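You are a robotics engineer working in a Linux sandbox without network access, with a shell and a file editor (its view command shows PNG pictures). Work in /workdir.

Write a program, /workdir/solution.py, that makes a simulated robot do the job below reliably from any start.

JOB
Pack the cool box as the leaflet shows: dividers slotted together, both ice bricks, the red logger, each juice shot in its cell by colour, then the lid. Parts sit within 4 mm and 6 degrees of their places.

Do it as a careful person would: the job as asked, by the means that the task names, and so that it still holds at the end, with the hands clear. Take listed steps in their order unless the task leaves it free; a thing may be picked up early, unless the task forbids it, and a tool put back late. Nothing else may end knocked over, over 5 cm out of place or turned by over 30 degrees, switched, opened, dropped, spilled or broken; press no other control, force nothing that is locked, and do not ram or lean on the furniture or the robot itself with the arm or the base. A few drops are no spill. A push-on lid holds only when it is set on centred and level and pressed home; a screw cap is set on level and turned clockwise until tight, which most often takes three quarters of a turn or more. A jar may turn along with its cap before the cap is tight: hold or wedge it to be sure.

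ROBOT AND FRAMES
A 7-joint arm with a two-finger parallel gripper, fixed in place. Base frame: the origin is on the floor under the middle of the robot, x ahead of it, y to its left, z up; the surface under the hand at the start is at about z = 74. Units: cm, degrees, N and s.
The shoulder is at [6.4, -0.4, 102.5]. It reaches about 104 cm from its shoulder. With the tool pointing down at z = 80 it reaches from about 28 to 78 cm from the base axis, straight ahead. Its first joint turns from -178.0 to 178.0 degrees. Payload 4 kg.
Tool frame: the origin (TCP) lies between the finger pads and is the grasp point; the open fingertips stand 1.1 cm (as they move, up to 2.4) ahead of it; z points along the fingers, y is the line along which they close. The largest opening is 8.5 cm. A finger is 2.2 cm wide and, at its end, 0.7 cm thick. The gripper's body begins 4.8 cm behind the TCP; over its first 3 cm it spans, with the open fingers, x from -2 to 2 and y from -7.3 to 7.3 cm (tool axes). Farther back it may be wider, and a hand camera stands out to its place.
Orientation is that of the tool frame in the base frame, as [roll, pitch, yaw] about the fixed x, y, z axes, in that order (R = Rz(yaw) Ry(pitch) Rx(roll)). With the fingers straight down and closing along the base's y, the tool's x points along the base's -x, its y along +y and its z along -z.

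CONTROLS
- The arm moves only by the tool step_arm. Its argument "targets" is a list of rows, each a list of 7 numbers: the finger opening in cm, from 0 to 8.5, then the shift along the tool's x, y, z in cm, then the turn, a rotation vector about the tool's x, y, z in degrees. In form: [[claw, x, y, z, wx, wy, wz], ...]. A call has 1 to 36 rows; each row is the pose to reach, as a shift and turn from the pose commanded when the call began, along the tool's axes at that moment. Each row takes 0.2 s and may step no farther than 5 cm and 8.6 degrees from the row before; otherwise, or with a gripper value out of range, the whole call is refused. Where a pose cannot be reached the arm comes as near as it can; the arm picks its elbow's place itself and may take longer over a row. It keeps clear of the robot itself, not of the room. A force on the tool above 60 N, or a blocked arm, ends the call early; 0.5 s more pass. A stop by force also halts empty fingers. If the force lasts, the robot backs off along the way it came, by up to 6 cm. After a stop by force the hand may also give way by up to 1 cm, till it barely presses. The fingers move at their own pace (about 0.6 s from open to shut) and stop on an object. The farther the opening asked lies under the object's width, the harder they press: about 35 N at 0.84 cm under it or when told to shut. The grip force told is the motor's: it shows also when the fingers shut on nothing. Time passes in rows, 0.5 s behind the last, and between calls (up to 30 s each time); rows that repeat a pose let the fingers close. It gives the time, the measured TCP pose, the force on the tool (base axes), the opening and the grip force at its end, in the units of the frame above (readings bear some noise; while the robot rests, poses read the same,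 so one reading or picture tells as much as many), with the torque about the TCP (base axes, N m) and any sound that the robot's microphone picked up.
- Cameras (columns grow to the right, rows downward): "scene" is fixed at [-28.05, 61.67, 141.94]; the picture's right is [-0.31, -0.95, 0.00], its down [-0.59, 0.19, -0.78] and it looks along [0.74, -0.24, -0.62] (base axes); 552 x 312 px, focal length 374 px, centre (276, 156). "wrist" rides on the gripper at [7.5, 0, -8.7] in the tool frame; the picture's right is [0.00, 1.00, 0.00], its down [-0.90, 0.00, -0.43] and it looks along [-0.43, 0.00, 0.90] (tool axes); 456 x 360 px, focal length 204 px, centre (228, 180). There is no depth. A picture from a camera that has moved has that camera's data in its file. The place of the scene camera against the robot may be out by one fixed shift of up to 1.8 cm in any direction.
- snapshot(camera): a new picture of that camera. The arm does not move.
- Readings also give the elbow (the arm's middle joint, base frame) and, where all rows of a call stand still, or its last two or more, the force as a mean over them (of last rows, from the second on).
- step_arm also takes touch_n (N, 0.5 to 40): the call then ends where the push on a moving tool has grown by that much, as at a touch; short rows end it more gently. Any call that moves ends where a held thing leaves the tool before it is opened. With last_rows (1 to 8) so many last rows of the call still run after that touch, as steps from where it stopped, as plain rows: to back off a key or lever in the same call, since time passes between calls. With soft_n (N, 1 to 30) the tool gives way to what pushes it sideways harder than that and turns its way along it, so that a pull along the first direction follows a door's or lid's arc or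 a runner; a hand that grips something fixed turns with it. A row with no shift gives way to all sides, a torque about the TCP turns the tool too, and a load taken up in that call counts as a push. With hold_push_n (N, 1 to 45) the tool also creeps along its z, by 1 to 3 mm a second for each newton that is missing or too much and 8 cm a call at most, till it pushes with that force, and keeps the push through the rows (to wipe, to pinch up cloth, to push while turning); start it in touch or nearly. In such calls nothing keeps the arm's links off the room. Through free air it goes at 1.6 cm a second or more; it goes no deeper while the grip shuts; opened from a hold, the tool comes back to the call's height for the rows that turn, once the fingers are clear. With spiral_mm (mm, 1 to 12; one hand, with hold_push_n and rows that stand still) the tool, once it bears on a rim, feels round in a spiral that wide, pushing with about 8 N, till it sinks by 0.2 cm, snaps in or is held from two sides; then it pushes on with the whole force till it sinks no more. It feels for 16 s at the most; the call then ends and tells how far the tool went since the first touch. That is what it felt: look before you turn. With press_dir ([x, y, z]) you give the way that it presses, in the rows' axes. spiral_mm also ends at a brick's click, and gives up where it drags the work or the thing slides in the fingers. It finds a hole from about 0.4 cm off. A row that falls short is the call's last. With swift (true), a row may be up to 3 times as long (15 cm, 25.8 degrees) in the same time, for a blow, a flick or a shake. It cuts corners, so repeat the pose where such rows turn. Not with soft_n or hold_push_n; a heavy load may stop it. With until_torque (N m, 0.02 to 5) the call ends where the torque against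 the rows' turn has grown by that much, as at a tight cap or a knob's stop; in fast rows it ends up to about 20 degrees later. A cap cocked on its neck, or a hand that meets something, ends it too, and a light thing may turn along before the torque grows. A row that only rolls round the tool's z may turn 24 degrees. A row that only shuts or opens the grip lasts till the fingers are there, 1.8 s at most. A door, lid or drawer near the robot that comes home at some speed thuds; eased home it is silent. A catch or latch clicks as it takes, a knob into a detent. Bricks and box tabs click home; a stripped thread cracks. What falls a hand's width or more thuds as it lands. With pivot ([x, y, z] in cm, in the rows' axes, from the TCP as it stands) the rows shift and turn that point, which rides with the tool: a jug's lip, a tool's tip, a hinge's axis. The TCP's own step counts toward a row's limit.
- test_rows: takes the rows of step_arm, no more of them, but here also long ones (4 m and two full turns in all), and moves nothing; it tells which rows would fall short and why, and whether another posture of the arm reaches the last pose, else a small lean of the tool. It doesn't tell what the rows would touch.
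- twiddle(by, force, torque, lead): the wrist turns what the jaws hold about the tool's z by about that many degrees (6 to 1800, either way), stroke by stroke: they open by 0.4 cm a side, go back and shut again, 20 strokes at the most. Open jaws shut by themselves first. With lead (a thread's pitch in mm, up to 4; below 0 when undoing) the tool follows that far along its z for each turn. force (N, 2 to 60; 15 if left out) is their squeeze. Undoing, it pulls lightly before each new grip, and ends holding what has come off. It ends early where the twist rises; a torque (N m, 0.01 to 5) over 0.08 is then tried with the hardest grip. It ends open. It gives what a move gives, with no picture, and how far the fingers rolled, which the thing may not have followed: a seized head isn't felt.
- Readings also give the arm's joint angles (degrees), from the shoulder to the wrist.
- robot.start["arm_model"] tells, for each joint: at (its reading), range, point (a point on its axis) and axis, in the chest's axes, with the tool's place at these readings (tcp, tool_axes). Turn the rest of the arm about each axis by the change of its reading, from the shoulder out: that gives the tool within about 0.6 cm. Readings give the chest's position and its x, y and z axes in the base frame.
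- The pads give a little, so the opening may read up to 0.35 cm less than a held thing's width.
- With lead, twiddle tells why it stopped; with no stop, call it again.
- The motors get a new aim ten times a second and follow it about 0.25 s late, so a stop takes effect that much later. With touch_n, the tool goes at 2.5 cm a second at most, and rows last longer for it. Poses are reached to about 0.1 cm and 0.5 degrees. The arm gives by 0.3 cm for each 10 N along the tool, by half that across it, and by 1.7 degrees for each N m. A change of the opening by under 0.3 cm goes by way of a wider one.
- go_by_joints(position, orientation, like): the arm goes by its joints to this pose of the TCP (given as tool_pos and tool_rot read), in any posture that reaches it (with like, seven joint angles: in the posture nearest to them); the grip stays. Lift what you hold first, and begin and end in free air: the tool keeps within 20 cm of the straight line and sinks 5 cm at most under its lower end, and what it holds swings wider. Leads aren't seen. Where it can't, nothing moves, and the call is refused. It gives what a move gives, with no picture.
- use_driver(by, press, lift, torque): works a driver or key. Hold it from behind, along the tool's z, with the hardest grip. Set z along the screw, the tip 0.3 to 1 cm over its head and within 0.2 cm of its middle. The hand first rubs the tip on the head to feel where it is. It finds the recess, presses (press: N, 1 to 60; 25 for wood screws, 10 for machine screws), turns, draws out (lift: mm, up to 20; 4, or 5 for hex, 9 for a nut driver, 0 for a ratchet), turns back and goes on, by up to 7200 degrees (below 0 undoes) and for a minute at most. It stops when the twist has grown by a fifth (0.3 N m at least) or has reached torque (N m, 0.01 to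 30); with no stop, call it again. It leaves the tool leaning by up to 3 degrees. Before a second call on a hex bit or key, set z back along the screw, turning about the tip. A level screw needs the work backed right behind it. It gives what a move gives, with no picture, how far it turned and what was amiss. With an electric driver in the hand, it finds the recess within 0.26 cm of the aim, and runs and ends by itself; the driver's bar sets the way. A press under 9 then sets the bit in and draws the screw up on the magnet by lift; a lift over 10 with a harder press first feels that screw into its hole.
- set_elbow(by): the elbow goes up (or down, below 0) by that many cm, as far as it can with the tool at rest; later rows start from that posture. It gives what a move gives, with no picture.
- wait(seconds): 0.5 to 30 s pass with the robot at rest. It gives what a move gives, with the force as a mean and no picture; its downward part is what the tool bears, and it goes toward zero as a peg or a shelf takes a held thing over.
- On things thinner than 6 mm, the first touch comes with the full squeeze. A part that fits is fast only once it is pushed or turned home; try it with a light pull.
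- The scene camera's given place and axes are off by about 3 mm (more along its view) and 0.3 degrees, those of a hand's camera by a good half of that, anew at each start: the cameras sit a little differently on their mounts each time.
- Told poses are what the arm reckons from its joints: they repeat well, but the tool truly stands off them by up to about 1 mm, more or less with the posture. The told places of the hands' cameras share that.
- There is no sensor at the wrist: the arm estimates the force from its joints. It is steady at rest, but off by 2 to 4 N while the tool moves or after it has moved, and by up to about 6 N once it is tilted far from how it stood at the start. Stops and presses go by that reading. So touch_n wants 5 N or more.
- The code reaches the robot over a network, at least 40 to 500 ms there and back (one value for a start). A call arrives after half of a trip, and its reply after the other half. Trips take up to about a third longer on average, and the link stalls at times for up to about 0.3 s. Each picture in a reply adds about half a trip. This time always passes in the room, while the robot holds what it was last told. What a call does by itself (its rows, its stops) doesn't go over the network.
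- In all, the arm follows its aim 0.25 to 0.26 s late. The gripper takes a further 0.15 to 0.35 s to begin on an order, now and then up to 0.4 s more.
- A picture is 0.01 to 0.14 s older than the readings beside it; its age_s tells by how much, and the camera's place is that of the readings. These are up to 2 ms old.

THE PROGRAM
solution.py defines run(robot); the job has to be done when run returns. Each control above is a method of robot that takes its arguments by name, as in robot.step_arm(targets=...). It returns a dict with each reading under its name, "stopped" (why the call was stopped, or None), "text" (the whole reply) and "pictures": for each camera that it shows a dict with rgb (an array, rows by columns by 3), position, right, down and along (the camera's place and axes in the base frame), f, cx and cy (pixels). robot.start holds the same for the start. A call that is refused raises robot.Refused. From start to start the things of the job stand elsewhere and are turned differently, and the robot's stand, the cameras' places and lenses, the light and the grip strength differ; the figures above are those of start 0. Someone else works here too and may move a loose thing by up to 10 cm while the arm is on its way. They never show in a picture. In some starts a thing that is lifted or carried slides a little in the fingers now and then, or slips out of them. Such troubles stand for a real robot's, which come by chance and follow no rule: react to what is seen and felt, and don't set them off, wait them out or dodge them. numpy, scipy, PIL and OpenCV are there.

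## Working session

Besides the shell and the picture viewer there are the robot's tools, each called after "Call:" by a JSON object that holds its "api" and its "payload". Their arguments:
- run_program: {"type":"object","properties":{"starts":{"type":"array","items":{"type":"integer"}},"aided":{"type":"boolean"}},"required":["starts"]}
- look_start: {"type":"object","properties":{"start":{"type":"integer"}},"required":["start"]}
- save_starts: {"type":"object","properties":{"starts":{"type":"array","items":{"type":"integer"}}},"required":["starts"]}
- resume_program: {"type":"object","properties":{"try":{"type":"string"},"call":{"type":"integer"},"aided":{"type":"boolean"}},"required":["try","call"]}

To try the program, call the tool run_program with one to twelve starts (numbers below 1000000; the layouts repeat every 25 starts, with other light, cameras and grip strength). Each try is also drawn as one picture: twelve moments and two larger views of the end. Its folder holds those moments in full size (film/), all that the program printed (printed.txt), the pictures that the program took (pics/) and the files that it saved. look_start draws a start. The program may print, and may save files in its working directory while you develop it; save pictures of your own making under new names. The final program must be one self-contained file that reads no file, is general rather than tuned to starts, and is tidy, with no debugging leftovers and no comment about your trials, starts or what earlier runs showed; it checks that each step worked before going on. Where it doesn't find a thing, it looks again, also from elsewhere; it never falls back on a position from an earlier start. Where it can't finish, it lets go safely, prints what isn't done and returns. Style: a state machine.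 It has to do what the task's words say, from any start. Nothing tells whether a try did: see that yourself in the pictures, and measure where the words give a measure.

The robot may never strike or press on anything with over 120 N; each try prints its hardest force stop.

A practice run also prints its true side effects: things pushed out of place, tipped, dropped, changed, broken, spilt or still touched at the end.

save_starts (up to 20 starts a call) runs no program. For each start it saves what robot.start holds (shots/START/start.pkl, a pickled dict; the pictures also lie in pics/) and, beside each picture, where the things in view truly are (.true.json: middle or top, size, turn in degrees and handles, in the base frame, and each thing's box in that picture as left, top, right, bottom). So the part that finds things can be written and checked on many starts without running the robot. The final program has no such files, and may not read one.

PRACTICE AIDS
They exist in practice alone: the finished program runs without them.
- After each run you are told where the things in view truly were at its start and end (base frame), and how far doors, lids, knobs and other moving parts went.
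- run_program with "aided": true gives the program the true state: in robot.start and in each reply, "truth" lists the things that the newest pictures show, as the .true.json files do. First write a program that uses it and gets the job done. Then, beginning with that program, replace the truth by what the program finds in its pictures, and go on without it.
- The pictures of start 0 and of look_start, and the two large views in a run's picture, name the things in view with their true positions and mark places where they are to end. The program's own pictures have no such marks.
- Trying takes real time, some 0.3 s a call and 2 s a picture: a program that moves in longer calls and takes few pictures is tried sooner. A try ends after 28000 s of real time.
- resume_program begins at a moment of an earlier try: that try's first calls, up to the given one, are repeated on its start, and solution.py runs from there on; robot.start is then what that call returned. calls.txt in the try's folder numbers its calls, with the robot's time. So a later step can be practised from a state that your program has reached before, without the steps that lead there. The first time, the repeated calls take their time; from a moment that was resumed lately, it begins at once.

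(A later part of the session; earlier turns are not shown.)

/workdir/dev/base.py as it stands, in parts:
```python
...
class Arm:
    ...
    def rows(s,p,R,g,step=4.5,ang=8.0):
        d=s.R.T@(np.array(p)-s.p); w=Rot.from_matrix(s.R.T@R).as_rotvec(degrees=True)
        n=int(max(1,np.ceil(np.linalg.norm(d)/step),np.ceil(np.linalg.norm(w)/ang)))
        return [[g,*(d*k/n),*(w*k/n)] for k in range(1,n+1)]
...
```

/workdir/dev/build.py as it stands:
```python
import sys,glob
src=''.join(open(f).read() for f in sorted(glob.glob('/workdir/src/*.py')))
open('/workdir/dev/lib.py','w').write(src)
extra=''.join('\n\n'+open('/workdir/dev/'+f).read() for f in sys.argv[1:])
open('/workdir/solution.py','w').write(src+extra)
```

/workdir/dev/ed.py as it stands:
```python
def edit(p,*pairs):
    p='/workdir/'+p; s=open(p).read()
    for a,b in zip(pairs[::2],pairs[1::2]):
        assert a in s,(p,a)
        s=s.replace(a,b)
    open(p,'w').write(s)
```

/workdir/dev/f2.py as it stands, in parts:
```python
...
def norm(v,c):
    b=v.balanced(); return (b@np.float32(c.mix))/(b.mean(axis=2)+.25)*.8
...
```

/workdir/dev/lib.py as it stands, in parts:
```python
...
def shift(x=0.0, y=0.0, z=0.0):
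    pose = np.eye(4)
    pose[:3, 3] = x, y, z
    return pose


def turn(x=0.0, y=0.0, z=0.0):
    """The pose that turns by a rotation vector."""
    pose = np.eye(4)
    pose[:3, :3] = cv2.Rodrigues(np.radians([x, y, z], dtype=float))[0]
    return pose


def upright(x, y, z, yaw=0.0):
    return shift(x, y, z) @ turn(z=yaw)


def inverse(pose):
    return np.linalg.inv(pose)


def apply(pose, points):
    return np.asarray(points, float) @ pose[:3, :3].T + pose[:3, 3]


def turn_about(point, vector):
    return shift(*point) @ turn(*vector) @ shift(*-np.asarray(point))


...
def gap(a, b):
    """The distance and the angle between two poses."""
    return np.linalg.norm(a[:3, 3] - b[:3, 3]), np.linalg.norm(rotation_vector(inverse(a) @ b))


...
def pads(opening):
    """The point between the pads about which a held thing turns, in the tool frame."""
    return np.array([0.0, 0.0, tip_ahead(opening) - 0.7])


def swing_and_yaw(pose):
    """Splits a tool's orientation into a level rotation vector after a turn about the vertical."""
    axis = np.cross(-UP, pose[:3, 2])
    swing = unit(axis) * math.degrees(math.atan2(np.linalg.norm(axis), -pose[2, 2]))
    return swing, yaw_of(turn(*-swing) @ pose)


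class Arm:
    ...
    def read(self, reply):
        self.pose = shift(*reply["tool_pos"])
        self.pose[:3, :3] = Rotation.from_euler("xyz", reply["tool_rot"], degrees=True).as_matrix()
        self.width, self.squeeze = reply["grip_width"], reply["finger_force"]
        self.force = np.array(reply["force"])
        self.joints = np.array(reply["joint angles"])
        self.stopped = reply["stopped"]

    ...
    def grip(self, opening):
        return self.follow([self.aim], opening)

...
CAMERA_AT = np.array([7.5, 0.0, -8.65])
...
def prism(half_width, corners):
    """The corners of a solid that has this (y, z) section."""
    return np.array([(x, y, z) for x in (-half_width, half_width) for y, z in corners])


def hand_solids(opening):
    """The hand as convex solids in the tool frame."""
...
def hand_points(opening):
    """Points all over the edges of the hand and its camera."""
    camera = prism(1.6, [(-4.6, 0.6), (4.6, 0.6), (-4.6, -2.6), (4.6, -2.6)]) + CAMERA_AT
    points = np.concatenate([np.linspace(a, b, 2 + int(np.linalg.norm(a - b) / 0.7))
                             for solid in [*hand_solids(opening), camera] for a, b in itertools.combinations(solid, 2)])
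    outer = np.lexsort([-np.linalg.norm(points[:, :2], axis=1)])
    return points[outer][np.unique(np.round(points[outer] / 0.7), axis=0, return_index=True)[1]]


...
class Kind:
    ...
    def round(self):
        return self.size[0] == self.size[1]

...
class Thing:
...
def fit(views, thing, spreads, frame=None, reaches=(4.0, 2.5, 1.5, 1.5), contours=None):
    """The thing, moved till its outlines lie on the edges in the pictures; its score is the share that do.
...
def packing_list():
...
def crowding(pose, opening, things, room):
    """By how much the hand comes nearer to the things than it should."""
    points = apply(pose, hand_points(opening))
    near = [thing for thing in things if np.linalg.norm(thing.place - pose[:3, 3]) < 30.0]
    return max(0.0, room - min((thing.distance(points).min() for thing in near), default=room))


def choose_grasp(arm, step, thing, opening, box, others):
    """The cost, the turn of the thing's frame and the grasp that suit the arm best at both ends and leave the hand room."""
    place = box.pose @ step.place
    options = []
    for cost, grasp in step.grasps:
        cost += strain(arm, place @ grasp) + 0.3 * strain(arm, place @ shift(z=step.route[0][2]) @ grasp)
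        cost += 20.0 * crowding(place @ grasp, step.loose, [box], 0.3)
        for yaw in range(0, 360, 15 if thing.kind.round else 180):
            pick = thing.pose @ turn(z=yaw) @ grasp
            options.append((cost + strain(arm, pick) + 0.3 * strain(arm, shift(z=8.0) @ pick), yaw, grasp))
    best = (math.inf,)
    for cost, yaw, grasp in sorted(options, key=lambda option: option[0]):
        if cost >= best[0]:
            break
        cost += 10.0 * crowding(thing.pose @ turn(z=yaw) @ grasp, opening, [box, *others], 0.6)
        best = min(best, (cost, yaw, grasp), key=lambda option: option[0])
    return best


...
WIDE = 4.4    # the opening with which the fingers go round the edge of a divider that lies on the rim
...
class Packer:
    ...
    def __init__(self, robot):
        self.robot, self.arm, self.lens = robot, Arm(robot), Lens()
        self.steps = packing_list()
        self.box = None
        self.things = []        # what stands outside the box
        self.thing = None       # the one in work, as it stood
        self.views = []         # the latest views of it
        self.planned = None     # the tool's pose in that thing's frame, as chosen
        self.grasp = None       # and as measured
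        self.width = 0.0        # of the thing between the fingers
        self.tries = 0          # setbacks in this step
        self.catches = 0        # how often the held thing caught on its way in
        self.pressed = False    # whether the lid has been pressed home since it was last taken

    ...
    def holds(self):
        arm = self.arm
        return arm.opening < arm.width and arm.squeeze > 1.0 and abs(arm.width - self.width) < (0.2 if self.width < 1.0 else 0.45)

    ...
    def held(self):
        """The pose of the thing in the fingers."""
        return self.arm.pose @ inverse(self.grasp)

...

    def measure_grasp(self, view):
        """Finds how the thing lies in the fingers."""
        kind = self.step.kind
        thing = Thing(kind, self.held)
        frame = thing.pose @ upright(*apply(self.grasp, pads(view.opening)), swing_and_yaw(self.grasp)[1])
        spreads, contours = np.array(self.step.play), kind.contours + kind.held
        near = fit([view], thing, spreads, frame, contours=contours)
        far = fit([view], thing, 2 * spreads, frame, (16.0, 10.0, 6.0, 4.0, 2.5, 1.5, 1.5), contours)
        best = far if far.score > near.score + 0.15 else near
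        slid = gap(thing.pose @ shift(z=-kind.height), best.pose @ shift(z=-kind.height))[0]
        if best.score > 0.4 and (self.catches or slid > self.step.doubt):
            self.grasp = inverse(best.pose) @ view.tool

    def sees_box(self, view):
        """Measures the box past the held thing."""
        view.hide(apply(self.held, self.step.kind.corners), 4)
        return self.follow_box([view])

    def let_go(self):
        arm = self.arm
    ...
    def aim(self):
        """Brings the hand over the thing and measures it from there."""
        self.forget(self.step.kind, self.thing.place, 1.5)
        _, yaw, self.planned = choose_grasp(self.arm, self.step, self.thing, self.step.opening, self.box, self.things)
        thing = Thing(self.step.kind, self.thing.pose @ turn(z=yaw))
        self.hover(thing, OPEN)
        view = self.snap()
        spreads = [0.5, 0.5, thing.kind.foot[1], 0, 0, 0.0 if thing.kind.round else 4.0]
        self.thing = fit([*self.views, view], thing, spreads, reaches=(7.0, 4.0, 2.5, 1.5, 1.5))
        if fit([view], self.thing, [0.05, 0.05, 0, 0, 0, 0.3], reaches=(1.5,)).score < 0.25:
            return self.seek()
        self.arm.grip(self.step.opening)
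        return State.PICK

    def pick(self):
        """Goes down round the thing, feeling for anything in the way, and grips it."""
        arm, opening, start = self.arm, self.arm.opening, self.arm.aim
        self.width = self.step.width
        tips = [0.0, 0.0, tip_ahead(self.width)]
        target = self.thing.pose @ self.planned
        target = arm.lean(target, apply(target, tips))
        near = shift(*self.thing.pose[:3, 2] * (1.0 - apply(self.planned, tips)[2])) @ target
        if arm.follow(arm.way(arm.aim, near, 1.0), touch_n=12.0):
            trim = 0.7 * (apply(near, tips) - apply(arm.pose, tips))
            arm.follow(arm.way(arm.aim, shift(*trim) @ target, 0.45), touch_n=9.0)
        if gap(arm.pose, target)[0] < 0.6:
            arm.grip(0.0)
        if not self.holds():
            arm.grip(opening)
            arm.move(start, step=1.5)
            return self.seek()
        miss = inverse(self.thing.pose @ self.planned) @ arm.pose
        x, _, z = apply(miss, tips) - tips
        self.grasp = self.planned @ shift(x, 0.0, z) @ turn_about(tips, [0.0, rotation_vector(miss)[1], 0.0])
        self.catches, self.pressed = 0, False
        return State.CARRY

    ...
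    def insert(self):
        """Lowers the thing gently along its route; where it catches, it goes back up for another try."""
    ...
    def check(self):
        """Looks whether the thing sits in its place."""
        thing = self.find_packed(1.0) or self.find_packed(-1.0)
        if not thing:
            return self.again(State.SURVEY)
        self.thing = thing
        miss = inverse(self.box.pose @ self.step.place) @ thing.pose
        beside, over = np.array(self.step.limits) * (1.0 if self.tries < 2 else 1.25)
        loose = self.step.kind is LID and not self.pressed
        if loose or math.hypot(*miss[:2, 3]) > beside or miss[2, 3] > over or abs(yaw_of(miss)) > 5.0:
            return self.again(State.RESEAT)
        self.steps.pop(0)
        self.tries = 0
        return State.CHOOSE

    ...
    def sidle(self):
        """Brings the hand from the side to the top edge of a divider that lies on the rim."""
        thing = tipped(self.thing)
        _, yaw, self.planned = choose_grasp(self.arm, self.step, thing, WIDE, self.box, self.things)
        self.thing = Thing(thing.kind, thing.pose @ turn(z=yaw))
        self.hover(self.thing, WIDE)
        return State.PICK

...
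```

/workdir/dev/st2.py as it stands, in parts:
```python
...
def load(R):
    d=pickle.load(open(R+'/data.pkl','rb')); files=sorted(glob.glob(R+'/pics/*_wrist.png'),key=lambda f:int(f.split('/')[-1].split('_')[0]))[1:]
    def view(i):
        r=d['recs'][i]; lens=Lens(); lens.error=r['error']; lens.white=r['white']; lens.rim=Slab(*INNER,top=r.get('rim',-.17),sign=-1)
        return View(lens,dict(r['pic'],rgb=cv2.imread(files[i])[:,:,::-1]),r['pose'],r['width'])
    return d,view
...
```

View /workdir/view/a.png

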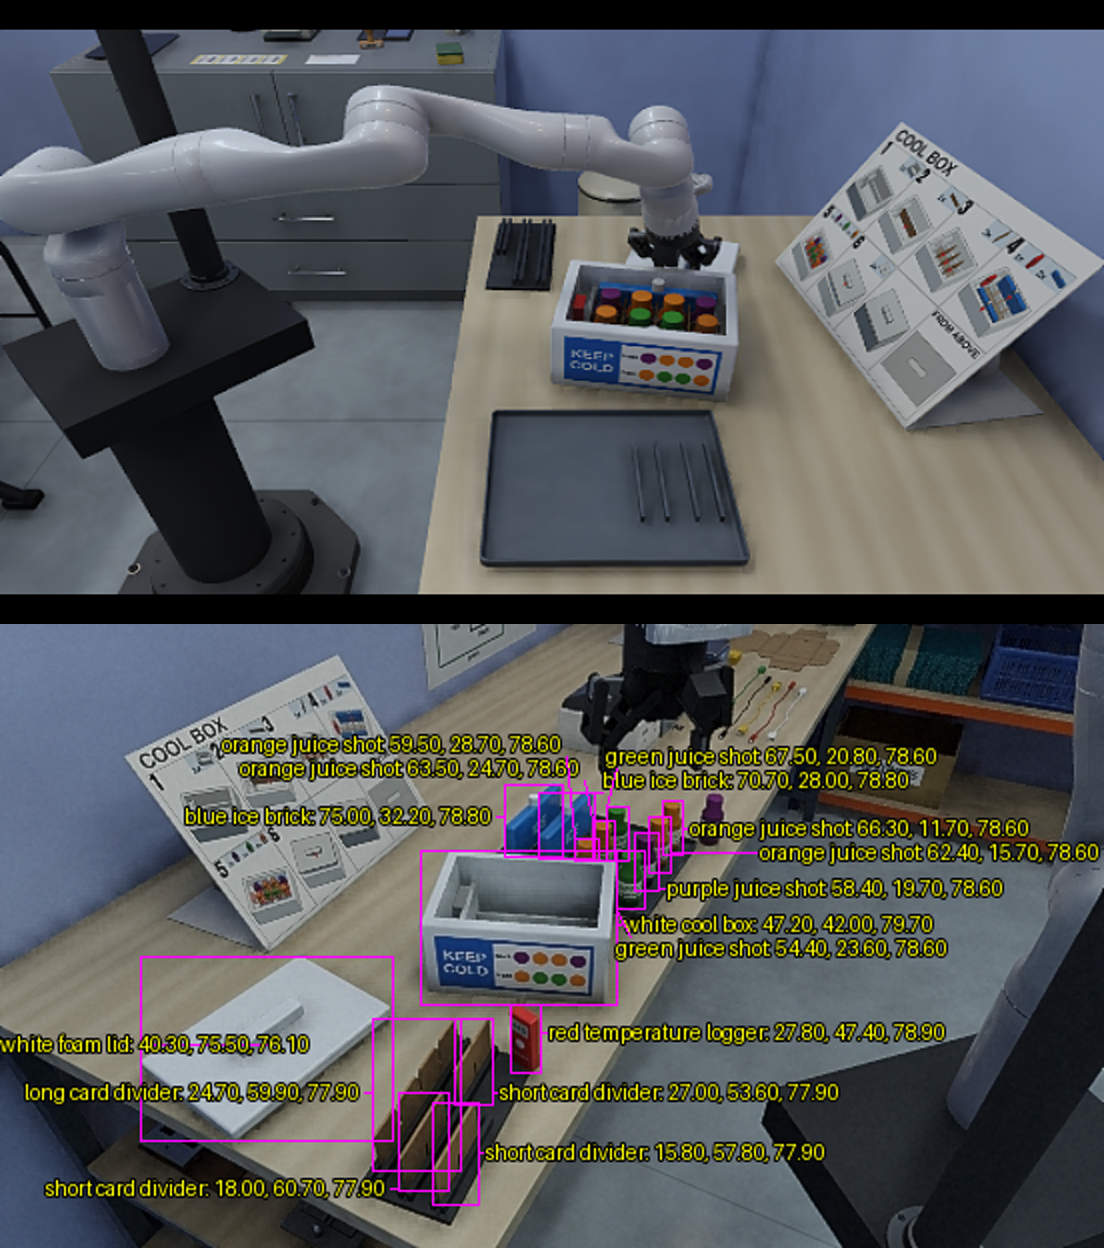

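```bash
cd /workdir && python3 - <<'E'
import sys; sys.path.insert(0,'dev')
from ed import edit
edit('src/b_arm.py',
'''    """Points all over the edges of the hand and its camera."""
    camera = prism(1.6, [(-4.6, 0.6), (4.6, 0.6), (-4.6, -2.6), (4.6, -2.6)]) + CAMERA_AT
    points = np.concatenate([np.linspace(a, b, 2 + int(np.linalg.norm(a - b) / 0.7))
                             for solid in [*hand_solids(opening), camera] for a, b in itertools.combinations(solid, 2)])
''',
'''    """Points all over the edges of the hand, its mount and its camera."""
    mount = prism(5.2, [(-3.0, -8.0), (3.0, -8.0), (-3.0, -15.0), (3.0, -15.0)])
    camera = prism(1.6, [(-4.6, 0.6), (4.6, 0.6), (-4.6, -2.6), (4.6, -2.6)]) + CAMERA_AT
    points = np.concatenate([np.linspace(a, b, 2 + int(np.linalg.norm(a - b) / 0.7))
                             for solid in [*hand_solids(opening), mount, camera] for a, b in itertools.combinations(solid, 2)])
''')
edit('src/f_plan.py',
'''def choose_grasp(arm, step, thing, opening, box, others):
    """The cost, the turn of the thing's frame and the grasp that suit the arm best at both ends and leave the hand room."""
''',
'''def choose_grasp(arm, step, thing, opening, box, others, failed=()):
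    """The cost, the turn of the thing's frame and the grasp that suit the arm best at both ends and leave the hand room.

    failed: poses of the tool that came to nothing; the like of them is shunned.
    """
''',
'''        cost += 10.0 * crowding(thing.pose @ turn(z=yaw) @ grasp, opening, [box, *others], 0.6)
        best''',
'''        pick = thing.pose @ turn(z=yaw) @ grasp
        cost += 10.0 * crowding(pick, opening, [box, *others], 0.6)
        cost += sum(3.0 * max(0.0, 1.0 - np.dot(gap(pick, pose), [0.3, 0.05])) for pose in failed)
        best''')
edit('src/g_job.py',
'''        self.tries = 0          # setbacks in this step
''','''        self.tries = 0          # setbacks in this step
        self.failed = []        # the tool's poses in this step at which the fingers got nothing
''',
'''self.step.opening, self.box, self.things)
        thing = Thing(self.step.kind, self.thing.pose @ turn(z=yaw))''',
'''self.step.opening, self.box, self.things, self.failed)
        thing = Thing(self.step.kind, self.thing.pose @ turn(z=yaw))''',
'''choose_grasp(self.arm, self.step, thing, WIDE, self.box, self.things)''','''choose_grasp(self.arm, self.step, thing, WIDE, self.box, self.things, self.failed)''',
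'''        if not self.holds():
            arm.grip(opening)
''','''        if not self.holds():
            self.failed.append(target)
            arm.grip(opening)
''',
'''        self.steps.pop(0)
        self.tries = 0
''','''        self.steps.pop(0)
        self.tries, self.failed = 0, []
''')
s=open('src/g_job.py').read()
a=s.index('    def measure_grasp'); b=s.index('    def sees_box')
s=s[:a]+'''    def measure_grasp(self, view):
        """Finds how the thing lies in the fingers. Where it doesn't fit well, it may have slid down or swung."""
        step, pivot = self.step, pads(view.opening)
        play, foot = np.array(step.play), shift(z=-step.kind.height)

        def fitted(grasp, spreads, reaches):
            pose = view.tool @ inverse(grasp)
            frame = pose @ upright(*apply(grasp, pivot), swing_and_yaw(grasp)[1])
            return fit([view], Thing(step.kind, pose), spreads, frame, reaches, step.kind.contours + step.kind.held)

        near = fitted(self.grasp, play, (4.0, 2.5, 1.5, 1.5))
        slips = set(itertools.product(play[2] * np.array([0, 1.5, 3]), play[4] * np.array([-2, 0, 2]))) if near.score < 0.85 else ()
        far = [fitted(shift(z=down) @ self.planned @ turn_about(pivot, [0.0, swing, 0.0]), 2 * play, (10.0, 6.0, 4.0, 2.5, 1.5, 1.5))
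               for down, swing in slips]
        best = max([near, *far], key=lambda thing: thing.score + 0.15 * (thing is near))
        if best.score > 0.4 and (self.catches or gap(self.held @ foot, best.pose @ foot)[0] > step.doubt):
            self.grasp = inverse(best.pose) @ view.tool

'''+s[b:]
open('src/g_job.py','w').write(s)
E
dev/smoke.sh log.py; cd dev; cat > w7.py <<'E'
from st2 import *
import lib,time
steps=packing_list()
class P(Packer):
    def __init__(s): pass
class A: pass
runs=sys.argv[2:]; ks=eval(sys.argv[1]); f0=lib.fit; sc=[]
def f1(*a,**k): r=f0(*a,**k); sc.append(r.score); return r
lib.fit=f1; rows=[]
for R in sorted(sum([glob.glob(f'/workdir/runs/{a}*') for a in runs],[])):
    d,view=load(R); n={}
    for i,r in enumerate(d['recs']):
        if r['name']=='align' and r['step'] in ks and n.get(r['step'],0)<4:
            n[r['step']]=n.get(r['step'],0)+1; c=[c for c in d['cps'] if c['call']<r['call']][-1]
            p=P(); p.steps=[steps[r['step']]]; p.arm=A(); p.arm.pose=r['pose']; p.grasp=r['grasp']; p.planned=c['rest'][0]; p.catches=c['rest'][3]
            k=p.step.kind; m0=Thing(k,p.held).middle; T=min([u for u in r['truth'] if k.name.split()[0] in u['name']] or [None],key=lambda u:u and np.linalg.norm(u['centre']-m0))
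            if not T or np.linalg.norm(T['centre']-m0)>7: continue
            sc.clear(); t=time.time(); p.measure_grasp(view(i)); e=p.held[:3,:3].T@(Thing(k,p.held).middle-T['centre']); rows.append(e)
            if np.abs(e[:2]).max()>.25 or abs(e[2])>.55 or np.linalg.norm(m0-T['centre'])>.6: print(R[-12:],r['call'],r['step'],'before',round(np.linalg.norm(m0-T['centre']),2),'after',e,'tilt',round(math.degrees(math.acos(min(1,p.held[2,2]))),1),T['tilt'],np.array(sc),f'{time.time()-t:.1f}s')
a=np.array(rows); print(len(a),a.mean(0),a.std(0))
E
python3 w7.py "(15,)" 046 044 041
```

```text
16 steps
046_start435 364 15 before 1.29 after [ 3.9  -0.15  0.17] tilt 11.0 8 [0.31 0.56] 0.1s
046_start435 371 15 before 4.05 after [ 4.98 -0.26  0.24] tilt 4.3 7 [0.37 0.54] 0.1s
046_start435 378 15 before 5.09 after [ 5.59 -0.32  0.24] tilt 1.8 5 [0.5 0.5] 0.1s
046_start435 385 15 before 5.63 after [ 5.93 -0.13  0.21] tilt 2.2 4 [0.47 0.49] 0.1s
53 [ 0.38 -0.01  0.04] [1.37 0.09 0.07]Traceback (most recent call last):
  File "<stdin>", line 3, in <module>
  File "/workdir/dev/ed.py", line 4, in edit
    assert a in s,(p,a)
           ^^^^^^
AssertionError: ('/workdir/src/b_arm.py', '    """Points all over the edges of the hand and its camera."""\n    camera = prism(1.6, [(-4.6, 0.6), (4.6, 0.6), (-4.6, -2.6), (4.6, -2.6)]) + CAMERA_AT\n    points = np.concatenate([np.linspace(a, b, 2 + int(np.linalg.norm(a - b) / 0.7))\n                             for solid in [*hand_solids(opening), camera] for a, b in itertools.combinations(solid, 2)])\n')
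```

```bash
cd /workdir && grep -l "def hand_points" src/*.py && python3 - <<'E'
import sys; sys.path.insert(0,'dev')
from ed import edit
edit('src/c_parts.py',
'''    """Points all over the edges of the hand and its camera."""
''','''    """Points all over the edges of the hand, its mount and its camera."""
    mount = prism(5.2, [(-3.0, -8.0), (3.0, -8.0), (-3.0, -15.0), (3.0, -15.0)])
''','''[*hand_solids(opening), camera]''','''[*hand_solids(opening), mount, camera]''')
edit('src/f_plan.py',
'''def choose_grasp(arm, step, thing, opening, box, others):
    """The cost, the turn of the thing's frame and the grasp that suit the arm best at both ends and leave the hand room."""
''',
'''def choose_grasp(arm, step, thing, opening, box, others, failed=()):
    """The cost, the turn of the thing's frame and the grasp that suit the arm best at both ends and leave the hand room.

    failed: poses of the tool that came to nothing; the like of them is shunned.
    """
''',
'''        cost += 10.0 * crowding(thing.pose @ turn(z=yaw) @ grasp, opening, [box, *others], 0.6)
        best''',
'''        pick = thing.pose @ turn(z=yaw) @ grasp
        cost += 10.0 * crowding(pick, opening, [box, *others], 0.6)
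        cost += sum(3.0 * max(0.0, 1.0 - np.dot(gap(pick, pose), [0.3, 0.05])) for pose in failed)
        best''')
edit('src/g_job.py',
'''        self.tries = 0          # setbacks in this step
''','''        self.tries = 0          # setbacks in this step
        self.failed = []        # the tool's poses in this step at which the fingers got nothing
''',
'''self.step.opening, self.box, self.things)
        thing = Thing(self.step.kind, self.thing.pose @ turn(z=yaw))''',
'''self.step.opening, self.box, self.things, self.failed)
        thing = Thing(self.step.kind, self.thing.pose @ turn(z=yaw))''',
'''choose_grasp(self.arm, self.step, thing, WIDE, self.box, self.things)''','''choose_grasp(self.arm, self.step, thing, WIDE, self.box, self.things, self.failed)''',
'''        if not self.holds():
            arm.grip(opening)
''','''        if not self.holds():
            self.failed.append(target)
            arm.grip(opening)
''',
'''        self.steps.pop(0)
        self.tries = 0
''','''        self.steps.pop(0)
        self.tries, self.failed = 0, []
''')
s=open('src/g_job.py').read()
a=s.index('    def measure_grasp'); b=s.index('    def sees_box')
s=s[:a]+'''    def measure_grasp(self, view):
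        """Finds how the thing lies in the fingers. Where it doesn't fit well, it may have slid down or swung."""
        step, pivot = self.step, pads(view.opening)
        play, foot = np.array(step.play), shift(z=-step.kind.height)

        def fitted(grasp, spreads, reaches):
            pose = view.tool @ inverse(grasp)
            frame = pose @ upright(*apply(grasp, pivot), swing_and_yaw(grasp)[1])
            return fit([view], Thing(step.kind, pose), spreads, frame, reaches, step.kind.contours + step.kind.held)

        near = fitted(self.grasp, play, (4.0, 2.5, 1.5, 1.5))
        slips = set(itertools.product(play[2] * np.array([0, 1.5, 3]), play[4] * np.array([-2, 0, 2]))) if near.score < 0.85 else ()
        far = [fitted(shift(z=down) @ self.planned @ turn_about(pivot, [0.0, swing, 0.0]), 2 * play, (10.0, 6.0, 4.0, 2.5, 1.5, 1.5))
               for down, swing in slips]
        best = max([near, *far], key=lambda thing: thing.score + 0.15 * (thing is near))
        if best.score > 0.4 and (self.catches or gap(self.held @ foot, best.pose @ foot)[0] > step.doubt):
            self.grasp = inverse(best.pose) @ view.tool

'''+s[b:]
open('src/g_job.py','w').write(s)
E
dev/smoke.sh log.py; cd dev; python3 w7.py "(15,)" 046 044 041; python3 w7.py "range(15)" 046 044
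```

```text
src/c_parts.py
16 steps
046_start435 364 15 before 1.29 after [0.06 0.23 0.04] tilt 8.3 8 [0.31 0.99 0.99 0.35 0.53 0.99 0.55 0.99 0.3  0.99] 0.3s
046_start435 371 15 before 4.05 after [-1.01  0.26  0.35] tilt 8.1 7 [0.37 0.14 0.09 0.11 0.25 0.08 0.11 0.64 0.11 0.3 ] 0.3s
046_start435 378 15 before 5.09 after [ 5.59 -0.32  0.24] tilt 1.8 5 [0.5  0.16 0.16 0.07 0.15 0.14 0.17 0.33 0.13 0.32] 0.3s
046_start435 385 15 before 5.63 after [ 5.93 -0.13  0.21] tilt 2.2 4 [0.47 0.18 0.28 0.27 0.16 0.12 0.16 0.3  0.12 0.34] 0.3s
53 [0.19 0.   0.04] [1.11 0.09 0.08]
044_start414 74 1 before 0.27 after [ 0.26 -0.05  0.04] tilt 8.3 8 [0.75 0.69] 0.0s
044_start414 144 2 before 0.42 after [ 0.42 -0.03  0.03] tilt 14.9 15 [0.62 0.69] 0.0s
044_start417 31 0 before 1.56 after [-0.15  0.1   0.43] tilt 0.3 1 [0.95] 0.0s
044_start420 85 2 before 0.3 after [-0.3   0.04 -0.04] tilt 11.1 11 [0.69 0.72] 0.0s
046_start425 28 0 before 0.7 after [ 0.21  0.09 -0.81] tilt 0.1 0 [0.92] 0.0s
046_start426 167 6 before 0.04 after [-0.04  0.19  0.63] tilt 0.2 0 [1.] 0.0s
046_start429 190 7 before 0.5 after [ 0.26  0.04 -0.43] tilt 0.2 0 [0.78 0.79 0.55 0.82 0.8  0.51 0.52 0.77 0.8  0.78] 3.3s
046_start433 43 0 before 1.99 after [-0.05  0.01 -0.1 ] tilt 0.0 0 [0.98] 0.0s
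046_start433 135 4 before 0.62 after [ 0.02 -0.   -0.03] tilt 0.8 1 [0.94] 0.0s
046_start435 254 10 before 0.26 after [ 0.03  0.18 -3.62] tilt 0.4 1 [0.31 0.42 0.39 0.41 0.41 0.49 0.49 0.42 0.41 0.38] 3.7s
334 [ 0.01  0.01 -0.08] [0.08 0.07 0.24]
```

```bash
cd /workdir; wc -l src/*.py; grep -n "def measure_grasp" -A60 src/*.py | cut -c1-170
```

```text
   81 src/a_geom.py
  164 src/b_arm.py
  239 src/c_parts.py
  143 src/d_view.py
  148 src/e_fit.py
  174 src/f_plan.py
  546 src/g_job.py
 1495 total
src/g_job.py:248:    def measure_grasp(self, view):
src/g_job.py-249-        """Finds how the thing lies in the fingers. Where it doesn't fit well, it may have slid down or swung."""
src/g_job.py-250-        step, pivot = self.step, pads(view.opening)
src/g_job.py-251-        play, foot = np.array(step.play), shift(z=-step.kind.height)
src/g_job.py-252-
src/g_job.py-253-        def fitted(grasp, spreads, reaches):
src/g_job.py-254-            pose = view.tool @ inverse(grasp)
src/g_job.py-255-            frame = pose @ upright(*apply(grasp, pivot), swing_and_yaw(grasp)[1])
src/g_job.py-256-            return fit([view], Thing(step.kind, pose), spreads, frame, reaches, step.kind.contours + step.kind.held)
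src/g_job.py-257-
src/g_job.py-258-        near = fitted(self.grasp, play, (4.0, 2.5, 1.5, 1.5))
src/g_job.py-259-        slips = set(itertools.product(play[2] * np.array([0, 1.5, 3]), play[4] * np.array([-2, 0, 2]))) if near.score < 0.85 else ()
src/g_job.py-260-        far = [fitted(shift(z=down) @ self.planned @ turn_about(pivot, [0.0, swing, 0.0]), 2 * play, (10.0, 6.0, 4.0, 2.5, 1.5, 1.5))
src/g_job.py-261-               for down, swing in slips]
src/g_job.py-262-        best = max([near, *far], key=lambda thing: thing.score + 0.15 * (thing is near))
src/g_job.py-263-        if best.score > 0.4 and (self.catches or gap(self.held @ foot, best.pose @ foot)[0] > step.doubt):
src/g_job.py-264-            self.grasp = inverse(best.pose) @ view.tool
src/g_job.py-265-
src/g_job.py-266-    def sees_box(self, view):
src/g_job.py-267-        """Measures the box past the held thing."""
src/g_job.py-268-        view.hide(apply(self.held, self.step.kind.corners), 4)
src/g_job.py-269-        return self.follow_box([view])
src/g_job.py-270-
src/g_job.py-271-    def let_go(self):
src/g_job.py-272-        arm = self.arm
src/g_job.py-273-        thing = Thing(self.step.kind, arm.aim @ inverse(self.grasp))
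src/g_job.py-274-        arm.grip(self.step.loose + self.width - self.step.width)
src/g_job.py-275-        arm.move(shift(*3.5 * (UP if thing.lies else thing.pose[:3, 2])) @ arm.aim, step=1.2)
src/g_job.py-276-
src/g_job.py-277-    # ---- the states
src/g_job.py-278-
src/g_job.py-279-    def survey(self):
src/g_job.py-280-        """Finds the box and all that is still to be packed."""
src/g_job.py-281-        views = {}
src/g_job.py-282-        bearing = heading((self.box.place if self.box else self.arm.aim[:3, 3]) - self.arm.shoulder)
src/g_job.py-283-        for spread in (36.0, 60.0, 96.0):
src/g_job.py-284-            self.scan(views, bearing, spread)
src/g_job.py-285-            if not self.box:
src/g_job.py-286-                self.lens.balance(views.values())
src/g_job.py-287-                calibrate(self.lens, list(views.values()))
src/g_job.py-288-            boxes = search(list(views.values()), BOX, self.ahead(bearing, 20.0), 75.0, 0.4)
src/g_job.py-289-            if boxes and boxes[0].score > 0.45:
src/g_job.py-290-                break
src/g_job.py-291-        else:
src/g_job.py-292-            return self.again(State.SURVEY)
src/g_job.py-293-        box = boxes[0]
src/g_job.py-294-        self.scan(views, heading(box.place - self.arm.shoulder), 58.0 if self.tries < 2 else 76.0)
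src/g_job.py-295-        views = list(views.values())
src/g_job.py-296-        close = [self.look_from(*box.place[:2], 32.0, roll) for roll in ((0.0,) if self.box else (75.0, 0.0, -75.0))]
src/g_job.py-297-        box = fit_box(close, box)
src/g_job.py-298-        if not self.box:
src/g_job.py-299-            calibrate(self.lens, views + close, box)
src/g_job.py-300-            self.box = facing_pocket(close, fit_box(close, box))
src/g_job.py-301-        else:
src/g_job.py-302-            self.box = Thing(BOX, box.pose @ turn(z=180.0 * (gap(box.pose, self.box.pose)[1] > 90.0)), box.score)
src/g_job.py-303-        self.things = []
src/g_job.py-304-        for kind in [*self.kinds, *([self.step.kind.lying] if self.tries and self.step.kind.gaps else [])]:
src/g_job.py-305-            self.note(views, kind, self.box.place, 55.0, 0.25, LIKELY)
src/g_job.py-306-        return State.CHOOSE
src/g_job.py-307-
src/g_job.py-308-    def choose(self):
```

```bash
cd /workdir; cat dev/w7.py; cat dev/smoke.sh; cat dev/log.py
```

```text
from st2 import *
import lib,time
steps=packing_list()
class P(Packer):
    def __init__(s): pass
class A: pass
runs=sys.argv[2:]; ks=eval(sys.argv[1]); f0=lib.fit; sc=[]
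def f1(*a,**k): r=f0(*a,**k); sc.append(r.score); return r
lib.fit=f1; rows=[]
for R in sorted(sum([glob.glob(f'/workdir/runs/{a}*') for a in runs],[])):
    d,view=load(R); n={}
    for i,r in enumerate(d['recs']):
        if r['name']=='align' and r['step'] in ks and n.get(r['step'],0)<4:
            n[r['step']]=n.get(r['step'],0)+1; c=[c for c in d['cps'] if c['call']<r['call']][-1]
            p=P(); p.steps=[steps[r['step']]]; p.arm=A(); p.arm.pose=r['pose']; p.grasp=r['grasp']; p.planned=c['rest'][0]; p.catches=c['rest'][3]
            k=p.step.kind; m0=Thing(k,p.held).middle; T=min([u for u in r['truth'] if k.name.split()[0] in u['name']] or [None],key=lambda u:u and np.linalg.norm(u['centre']-m0))
            if not T or np.linalg.norm(T['centre']-m0)>7: continue
            sc.clear(); t=time.time(); p.measure_grasp(view(i)); e=p.held[:3,:3].T@(Thing(k,p.held).middle-T['centre']); rows.append(e)
            if np.abs(e[:2]).max()>.25 or abs(e[2])>.55 or np.linalg.norm(m0-T['centre'])>.6: print(R[-12:],r['call'],r['step'],'before',round(np.linalg.norm(m0-T['centre']),2),'after',e,'tilt',round(math.degrees(math.acos(min(1,p.held[2,2]))),1),T['tilt'],np.array(sc),f'{time.time()-t:.1f}s')
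a=np.array(rows); print(len(a),a.mean(0),a.std(0))
#!/bin/bash
# build with the given extra files and smoke-test
cd /workdir; python3 dev/build.py "$@" && python3 -c "import solution; print(len(solution.packing_list()),'steps')" && (python3 -m pyflakes solution.py 2>/dev/null; true)
# ---- dev logging
import pickle,time,traceback,os
np.set_printoptions(precision=2,suppress=True,linewidth=200)
_NAMES={'cool box':BOX,'lid':LID,'long':LONG_CARD,'short':SHORT_CARD,'brick':BRICK,'logger':LOGGER,'orange':SHOTS[ORANGE],'green':SHOTS[GREEN],'purple':SHOTS[PURPLE]}
def _kind(n):
    for k,v in _NAMES.items():
        if k in n: return v
def _pack(t): return t and (t.kind.name,t.pose,t.score,t.kind is not _kind(t.kind.name))
def _unpack(t): return t and Thing(_kind(t[0]).lying if t[3:] and t[3] else _kind(t[0]),t[1],t[2])
RESUME=None; STOP=16
def tilt_of(pose): return math.degrees(math.acos(min(1.0, abs(pose[2, 2]))))
def inject(p,state,k,S): return state
def run(robot):
    log=open('log.txt','w'); recs=[]; cps=[]; S=dict(n=0,truth=[],state='',known=[])
    def P(*x): print(*x,file=log,flush=True)
    def both(*x): P(*x); print(*x)
    old=RESUME and pickle.load(open(f'/workdir/runs/{RESUME[0]}/data.pkl','rb'))
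    class Spy:
        start={**old['start'],**robot.start} if old else robot.start; Refused=robot.Refused
        def __getattr__(self,name):
            def call(**k):
                S['n']+=1; r=getattr(robot,name)(**k)
                if name=='snapshot':
                    S['truth']=r.get('truth',[]); a=p.arm
                    recs.append(dict(call=S['n'],name=S['state'],step=idx(),pic={k:v for k,v in r['pictures']['wrist'].items() if k!='rgb'},pose=a.pose,aim=a.aim,width=a.width,truth=S['truth'],grasp=p.grasp,box=p.box and p.box.pose,thing=p.thing and p.thing.pose,error=p.lens.error,white=p.lens.white,rim=p.lens.rim.top))
                else:
                    S['t']=r['t']; S['last']={k:v for k,v in r.items() if k not in('pictures','truth')}
                    if r['stopped'] or r.get('sound') or np.linalg.norm(r['force'])>12:
                        P('    call',S['n'],(r['stopped'] or '')[:60],np.array(r['force']),r['grip_width'],r.get('sound') or '')
                    S['fmax']=max(S.get('fmax',0),np.linalg.norm(r['force']))
                extra=set(r)-{'stopped','text','t','tool_pos','tool_rot','force','ft_torque','grip_width','finger_force','joint angles','elbow','chest position','chest axes','truth','pictures','mean force',"joints allow a turn about the tool's z of"}
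                extra={k for k in extra if not k.startswith('stop')}
                if extra and name!='snapshot': P('    extra',S['n'],{k:r[k] for k in extra}); notes.append(f'X{S["n"]}:'+str(sorted(extra))[2:14])
                return r
            return call
    def vs_truth(t,frame=None):
        c=apply(t.pose,[0,0,-t.kind.height/2]); T=[u for u in S['truth'] if _kind(u['name']) is t.kind]
        if not T: return ''
        u=min(T,key=lambda u:np.linalg.norm(c-u['centre'])); R=(t.pose if frame is None else frame)[:3,:3]
        return f"err{R.T@(c-u['centre'])} yaw{0 if t.kind.round else wrap(yaw_of(t.pose)-u['yaw'],180):.1f} tilt{tilt_of(t.pose):.1f}/{u['tilt']}"
    g=globals(); fit0,search0=g['fit'],g['search']
    def fit1(views,thing,*a,**k):
        r=fit0(views,thing,*a,**k); d=inverse(thing.pose)@r.pose
        P(f'      fit {r.kind.name[:9]} {r.score:.2f} d{d[:3,3]}{rotation_vector(d)}',vs_truth(r)); return r
    def search1(views,kind,*a,**k):
        r=search0(views,kind,*a,**k); P(f'      search {kind.name[:9]}',*[f'{t.score:.2f}{t.place[:2]}' for t in r]); return r
    g['fit'],g['search']=fit1,search1
    hl=Packer.height_left
    def hl1(self): S['left']=hl(self); return S['left']
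    Packer.height_left=hl1
    notes=[]; state=State.SURVEY; t0=time.time()
    if old:
        c=[c for c in old['cps'] if c['call']==RESUME[1]][-1]; Spy.start={**Spy.start,**c['last']}
    p=Packer(Spy()); ALL=S['all']=list(p.steps)
    def idx(): return ALL.index(p.steps[0]) if p.steps else 16
    if old:
        state=State[c['state']]; p.steps=[ALL[i] for i in c['steps']] if 'steps' in c else p.steps[c['step']:]; p.width=c.get('width',p.step.width); p.box,p.thing=_unpack(c['box']),_unpack(c['thing']); p.things=[p.thing if t is c['thing'] or np.array_equal(t[1],c['thing'][1]) else _unpack(t) for t in c['things']]
        p.planned,p.grasp,p.tries,p.catches,p.lens.error,p.lens.white,p.arm.aim,p.arm.opening=c['rest']; S['n']=c['call']; p.lens.rim=Slab(*INNER,top=c.get('rim',-.15),sign=-1)
    try:
        while state is not State.END:
            st=p.steps[0] if p.steps else None; k=idx(); n0=S['n']
            if k>STOP: break
            cps.append(dict(call=n0,state=state.name,step=k,steps=[ALL.index(s) for s in p.steps],width=p.width,rim=p.lens.rim.top,box=_pack(p.box),thing=_pack(p.thing),things=[_pack(t) for t in p.things],last=S.get('last',{}),rest=(p.planned,p.grasp,p.tries,p.catches,p.lens.error,p.lens.white,p.arm.aim,p.arm.opening)))
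            state=inject(p,state,k,S); st=p.steps[0] if p.steps else None; k=idx(); S['state']=state.name.lower()
            P(f"{state.name} {k} {st.kind.name if st else ''} call {n0} t {S.get('t')}")
            exp=p.thing and p.thing.place
            new=p.enter(state)
            if state is State.LOCATE and new is State.AIM and np.linalg.norm(p.thing.place-exp)>1.5: notes.append(f'{k}:moved{np.linalg.norm(p.thing.place-exp):.0f}')
            if state is State.INSPECT:
                S['true']=None; P('    inspect ->',new.name,p.thing.middle,round(p.thing.score,2),'angle',round(math.degrees(math.acos(min(1,p.thing.pose[2,2])))),vs_truth(p.thing))
            if state is State.TAKE_UP: P('    take',round(p.width,2),p.arm.width,p.arm.squeeze,p.arm.force,'tool tilt',round(tilt_of(p.arm.pose)))
            if state in(State.SET_UP,State.SIDLE): P('    joints',p.arm.joints,'tool tilt',round(tilt_of(p.arm.pose)))
            if state in(State.AIM,State.RESEAT):
                T=[u for u in S['truth'] if _kind(u['name']) is st.kind and np.linalg.norm((u['centre']-p.thing.place)[:2])<1.5]; S['true']=T and T[0]
            if state is State.PICK and S.get('true'): S['rel']=apply(inverse(p.arm.pose),S['true']['centre']); S['up']=p.arm.pose[2,:3].copy()
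            elif state is State.PICK: S['rel']=None
            if state is State.ALIGN and S.get('rel') is not None:
                c=apply(p.arm.pose,S['rel']); T=[u for u in S['truth'] if _kind(u['name']) is st.kind and np.linalg.norm(u['centre']-c)<3]
                if T:
                    d=(p.arm.pose@turn(y=-tilt_of(p.grasp))@DOWN)[:3,:3].T@(T[0]['centre']-c); dt=T[0]['tilt']-math.degrees(math.acos(min(1,(p.arm.pose[:3,:3]@S['up'])[2]))); P('    slide',d,round(dt,1))
                    if np.linalg.norm(d)>.3 or abs(dt)>2.5: notes.append(f'{k}:slid{np.linalg.norm(d):.1f}/{dt:.0f}')
                    S['rel']=apply(inverse(p.arm.pose),T[0]['centre'])
            B=[u for u in S['truth'] if 'cool box' in u['name']]
            if B and p.box: B=upright(*B[0]['centre'][:2],85.4,yaw_of(p.box.pose)+wrap(B[0]['yaw']-yaw_of(p.box.pose),180))
            else: B=None
            if state is State.CHECK and len(p.steps)==1 and k<15 and B is not None:
                worst=[]
                for j,q in enumerate(packing_list()[:15]):
                    Q=B@q.place; c=apply(Q,[0,0,-q.kind.height/2]); T=[u for u in S['truth'] if _kind(u['name']) is q.kind and np.linalg.norm(u['centre']-c)<2]
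                    if T:
                        d=B[:3,:3].T@(T[0]['centre']-c); a=0 if q.kind.round else wrap(T[0]['yaw']-yaw_of(Q),180); P('    final',j,d,round(a),T[0]['tilt']); worst.append((round(float(np.linalg.norm(d)),2),max(abs(round(a)),T[0]['tilt']),j))
                if worst: notes.append(f'final n{len(worst)} pos{max(worst)} ang{max(worst,key=lambda w:w[1])}')
            if state is State.PICK and new is State.CARRY: P('    width',p.arm.width,'tilt',round(tilt_of(p.grasp)),'roll',round(p.arm.roll(p.arm.pose)),'lean',round(tilt_of(p.held),1))
            if state is State.ALIGN: P('    held',vs_truth(Thing(st.kind,p.held),p.box.pose),'w',p.arm.width)
            if state is State.INSERT:
                P(f'    left {S["left"]:.2f}',p.arm.force,'lean',round(tilt_of(p.held),1))
                if new is not State.RELEASE: notes.append(f'{k}:catch{S["left"]:.1f}')
            if state is State.CHECK:
                m=inverse(p.box.pose@st.place)@p.thing.pose; P('    seen',k,m[:3,3],round(yaw_of(m),1))
                if B is not None: P('    placed',vs_truth(Thing(st.kind,B@st.place),B))
            if S.get('lost') and S['truth'] and state in(State.LOCATE,State.CHECK):
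                T=min([u for u in S['truth'] if _kind(u['name']) is st.kind] or [None],key=lambda u:u and np.linalg.norm(u['centre']-S['lost'][0])); notes.append(T and f"(now {np.linalg.norm((T['centre']-S['lost'][0])[:2]):.1f} off, tilt {T['tilt']})"); S['lost']=None
            if state is State.CARRY and not p.holds(): S['lost']=[p.thing.place]
            nxt={State.SURVEY:State.CHOOSE,State.LOCATE:State.AIM,State.AIM:State.PICK,State.PICK:State.CARRY,State.CARRY:State.ALIGN,State.ALIGN:State.INSERT,State.RELEASE:State.CHECK,State.CHECK:State.CHOOSE}
            if nxt.get(state,new) is not new or new in(State.SURVEY,State.PUT_BACK,State.INSPECT) or state is State.INSPECT: notes.append(f'{k}:{state.name}>{new.name}@{S["n"]}')
            state=new
    except Exception:
        both(traceback.format_exc()[-700:])
    finally:
        both('notes',*[n for n in notes if 'slid0' not in n][:45],'| t',S.get('t'),'calls',S['n'],'fmax',round(S.get('fmax',0)))
        pickle.dump(dict(start={k:v for k,v in Spy.start.items() if k!='pictures'},recs=recs,cps=cps),open('data.pkl','wb'))
```

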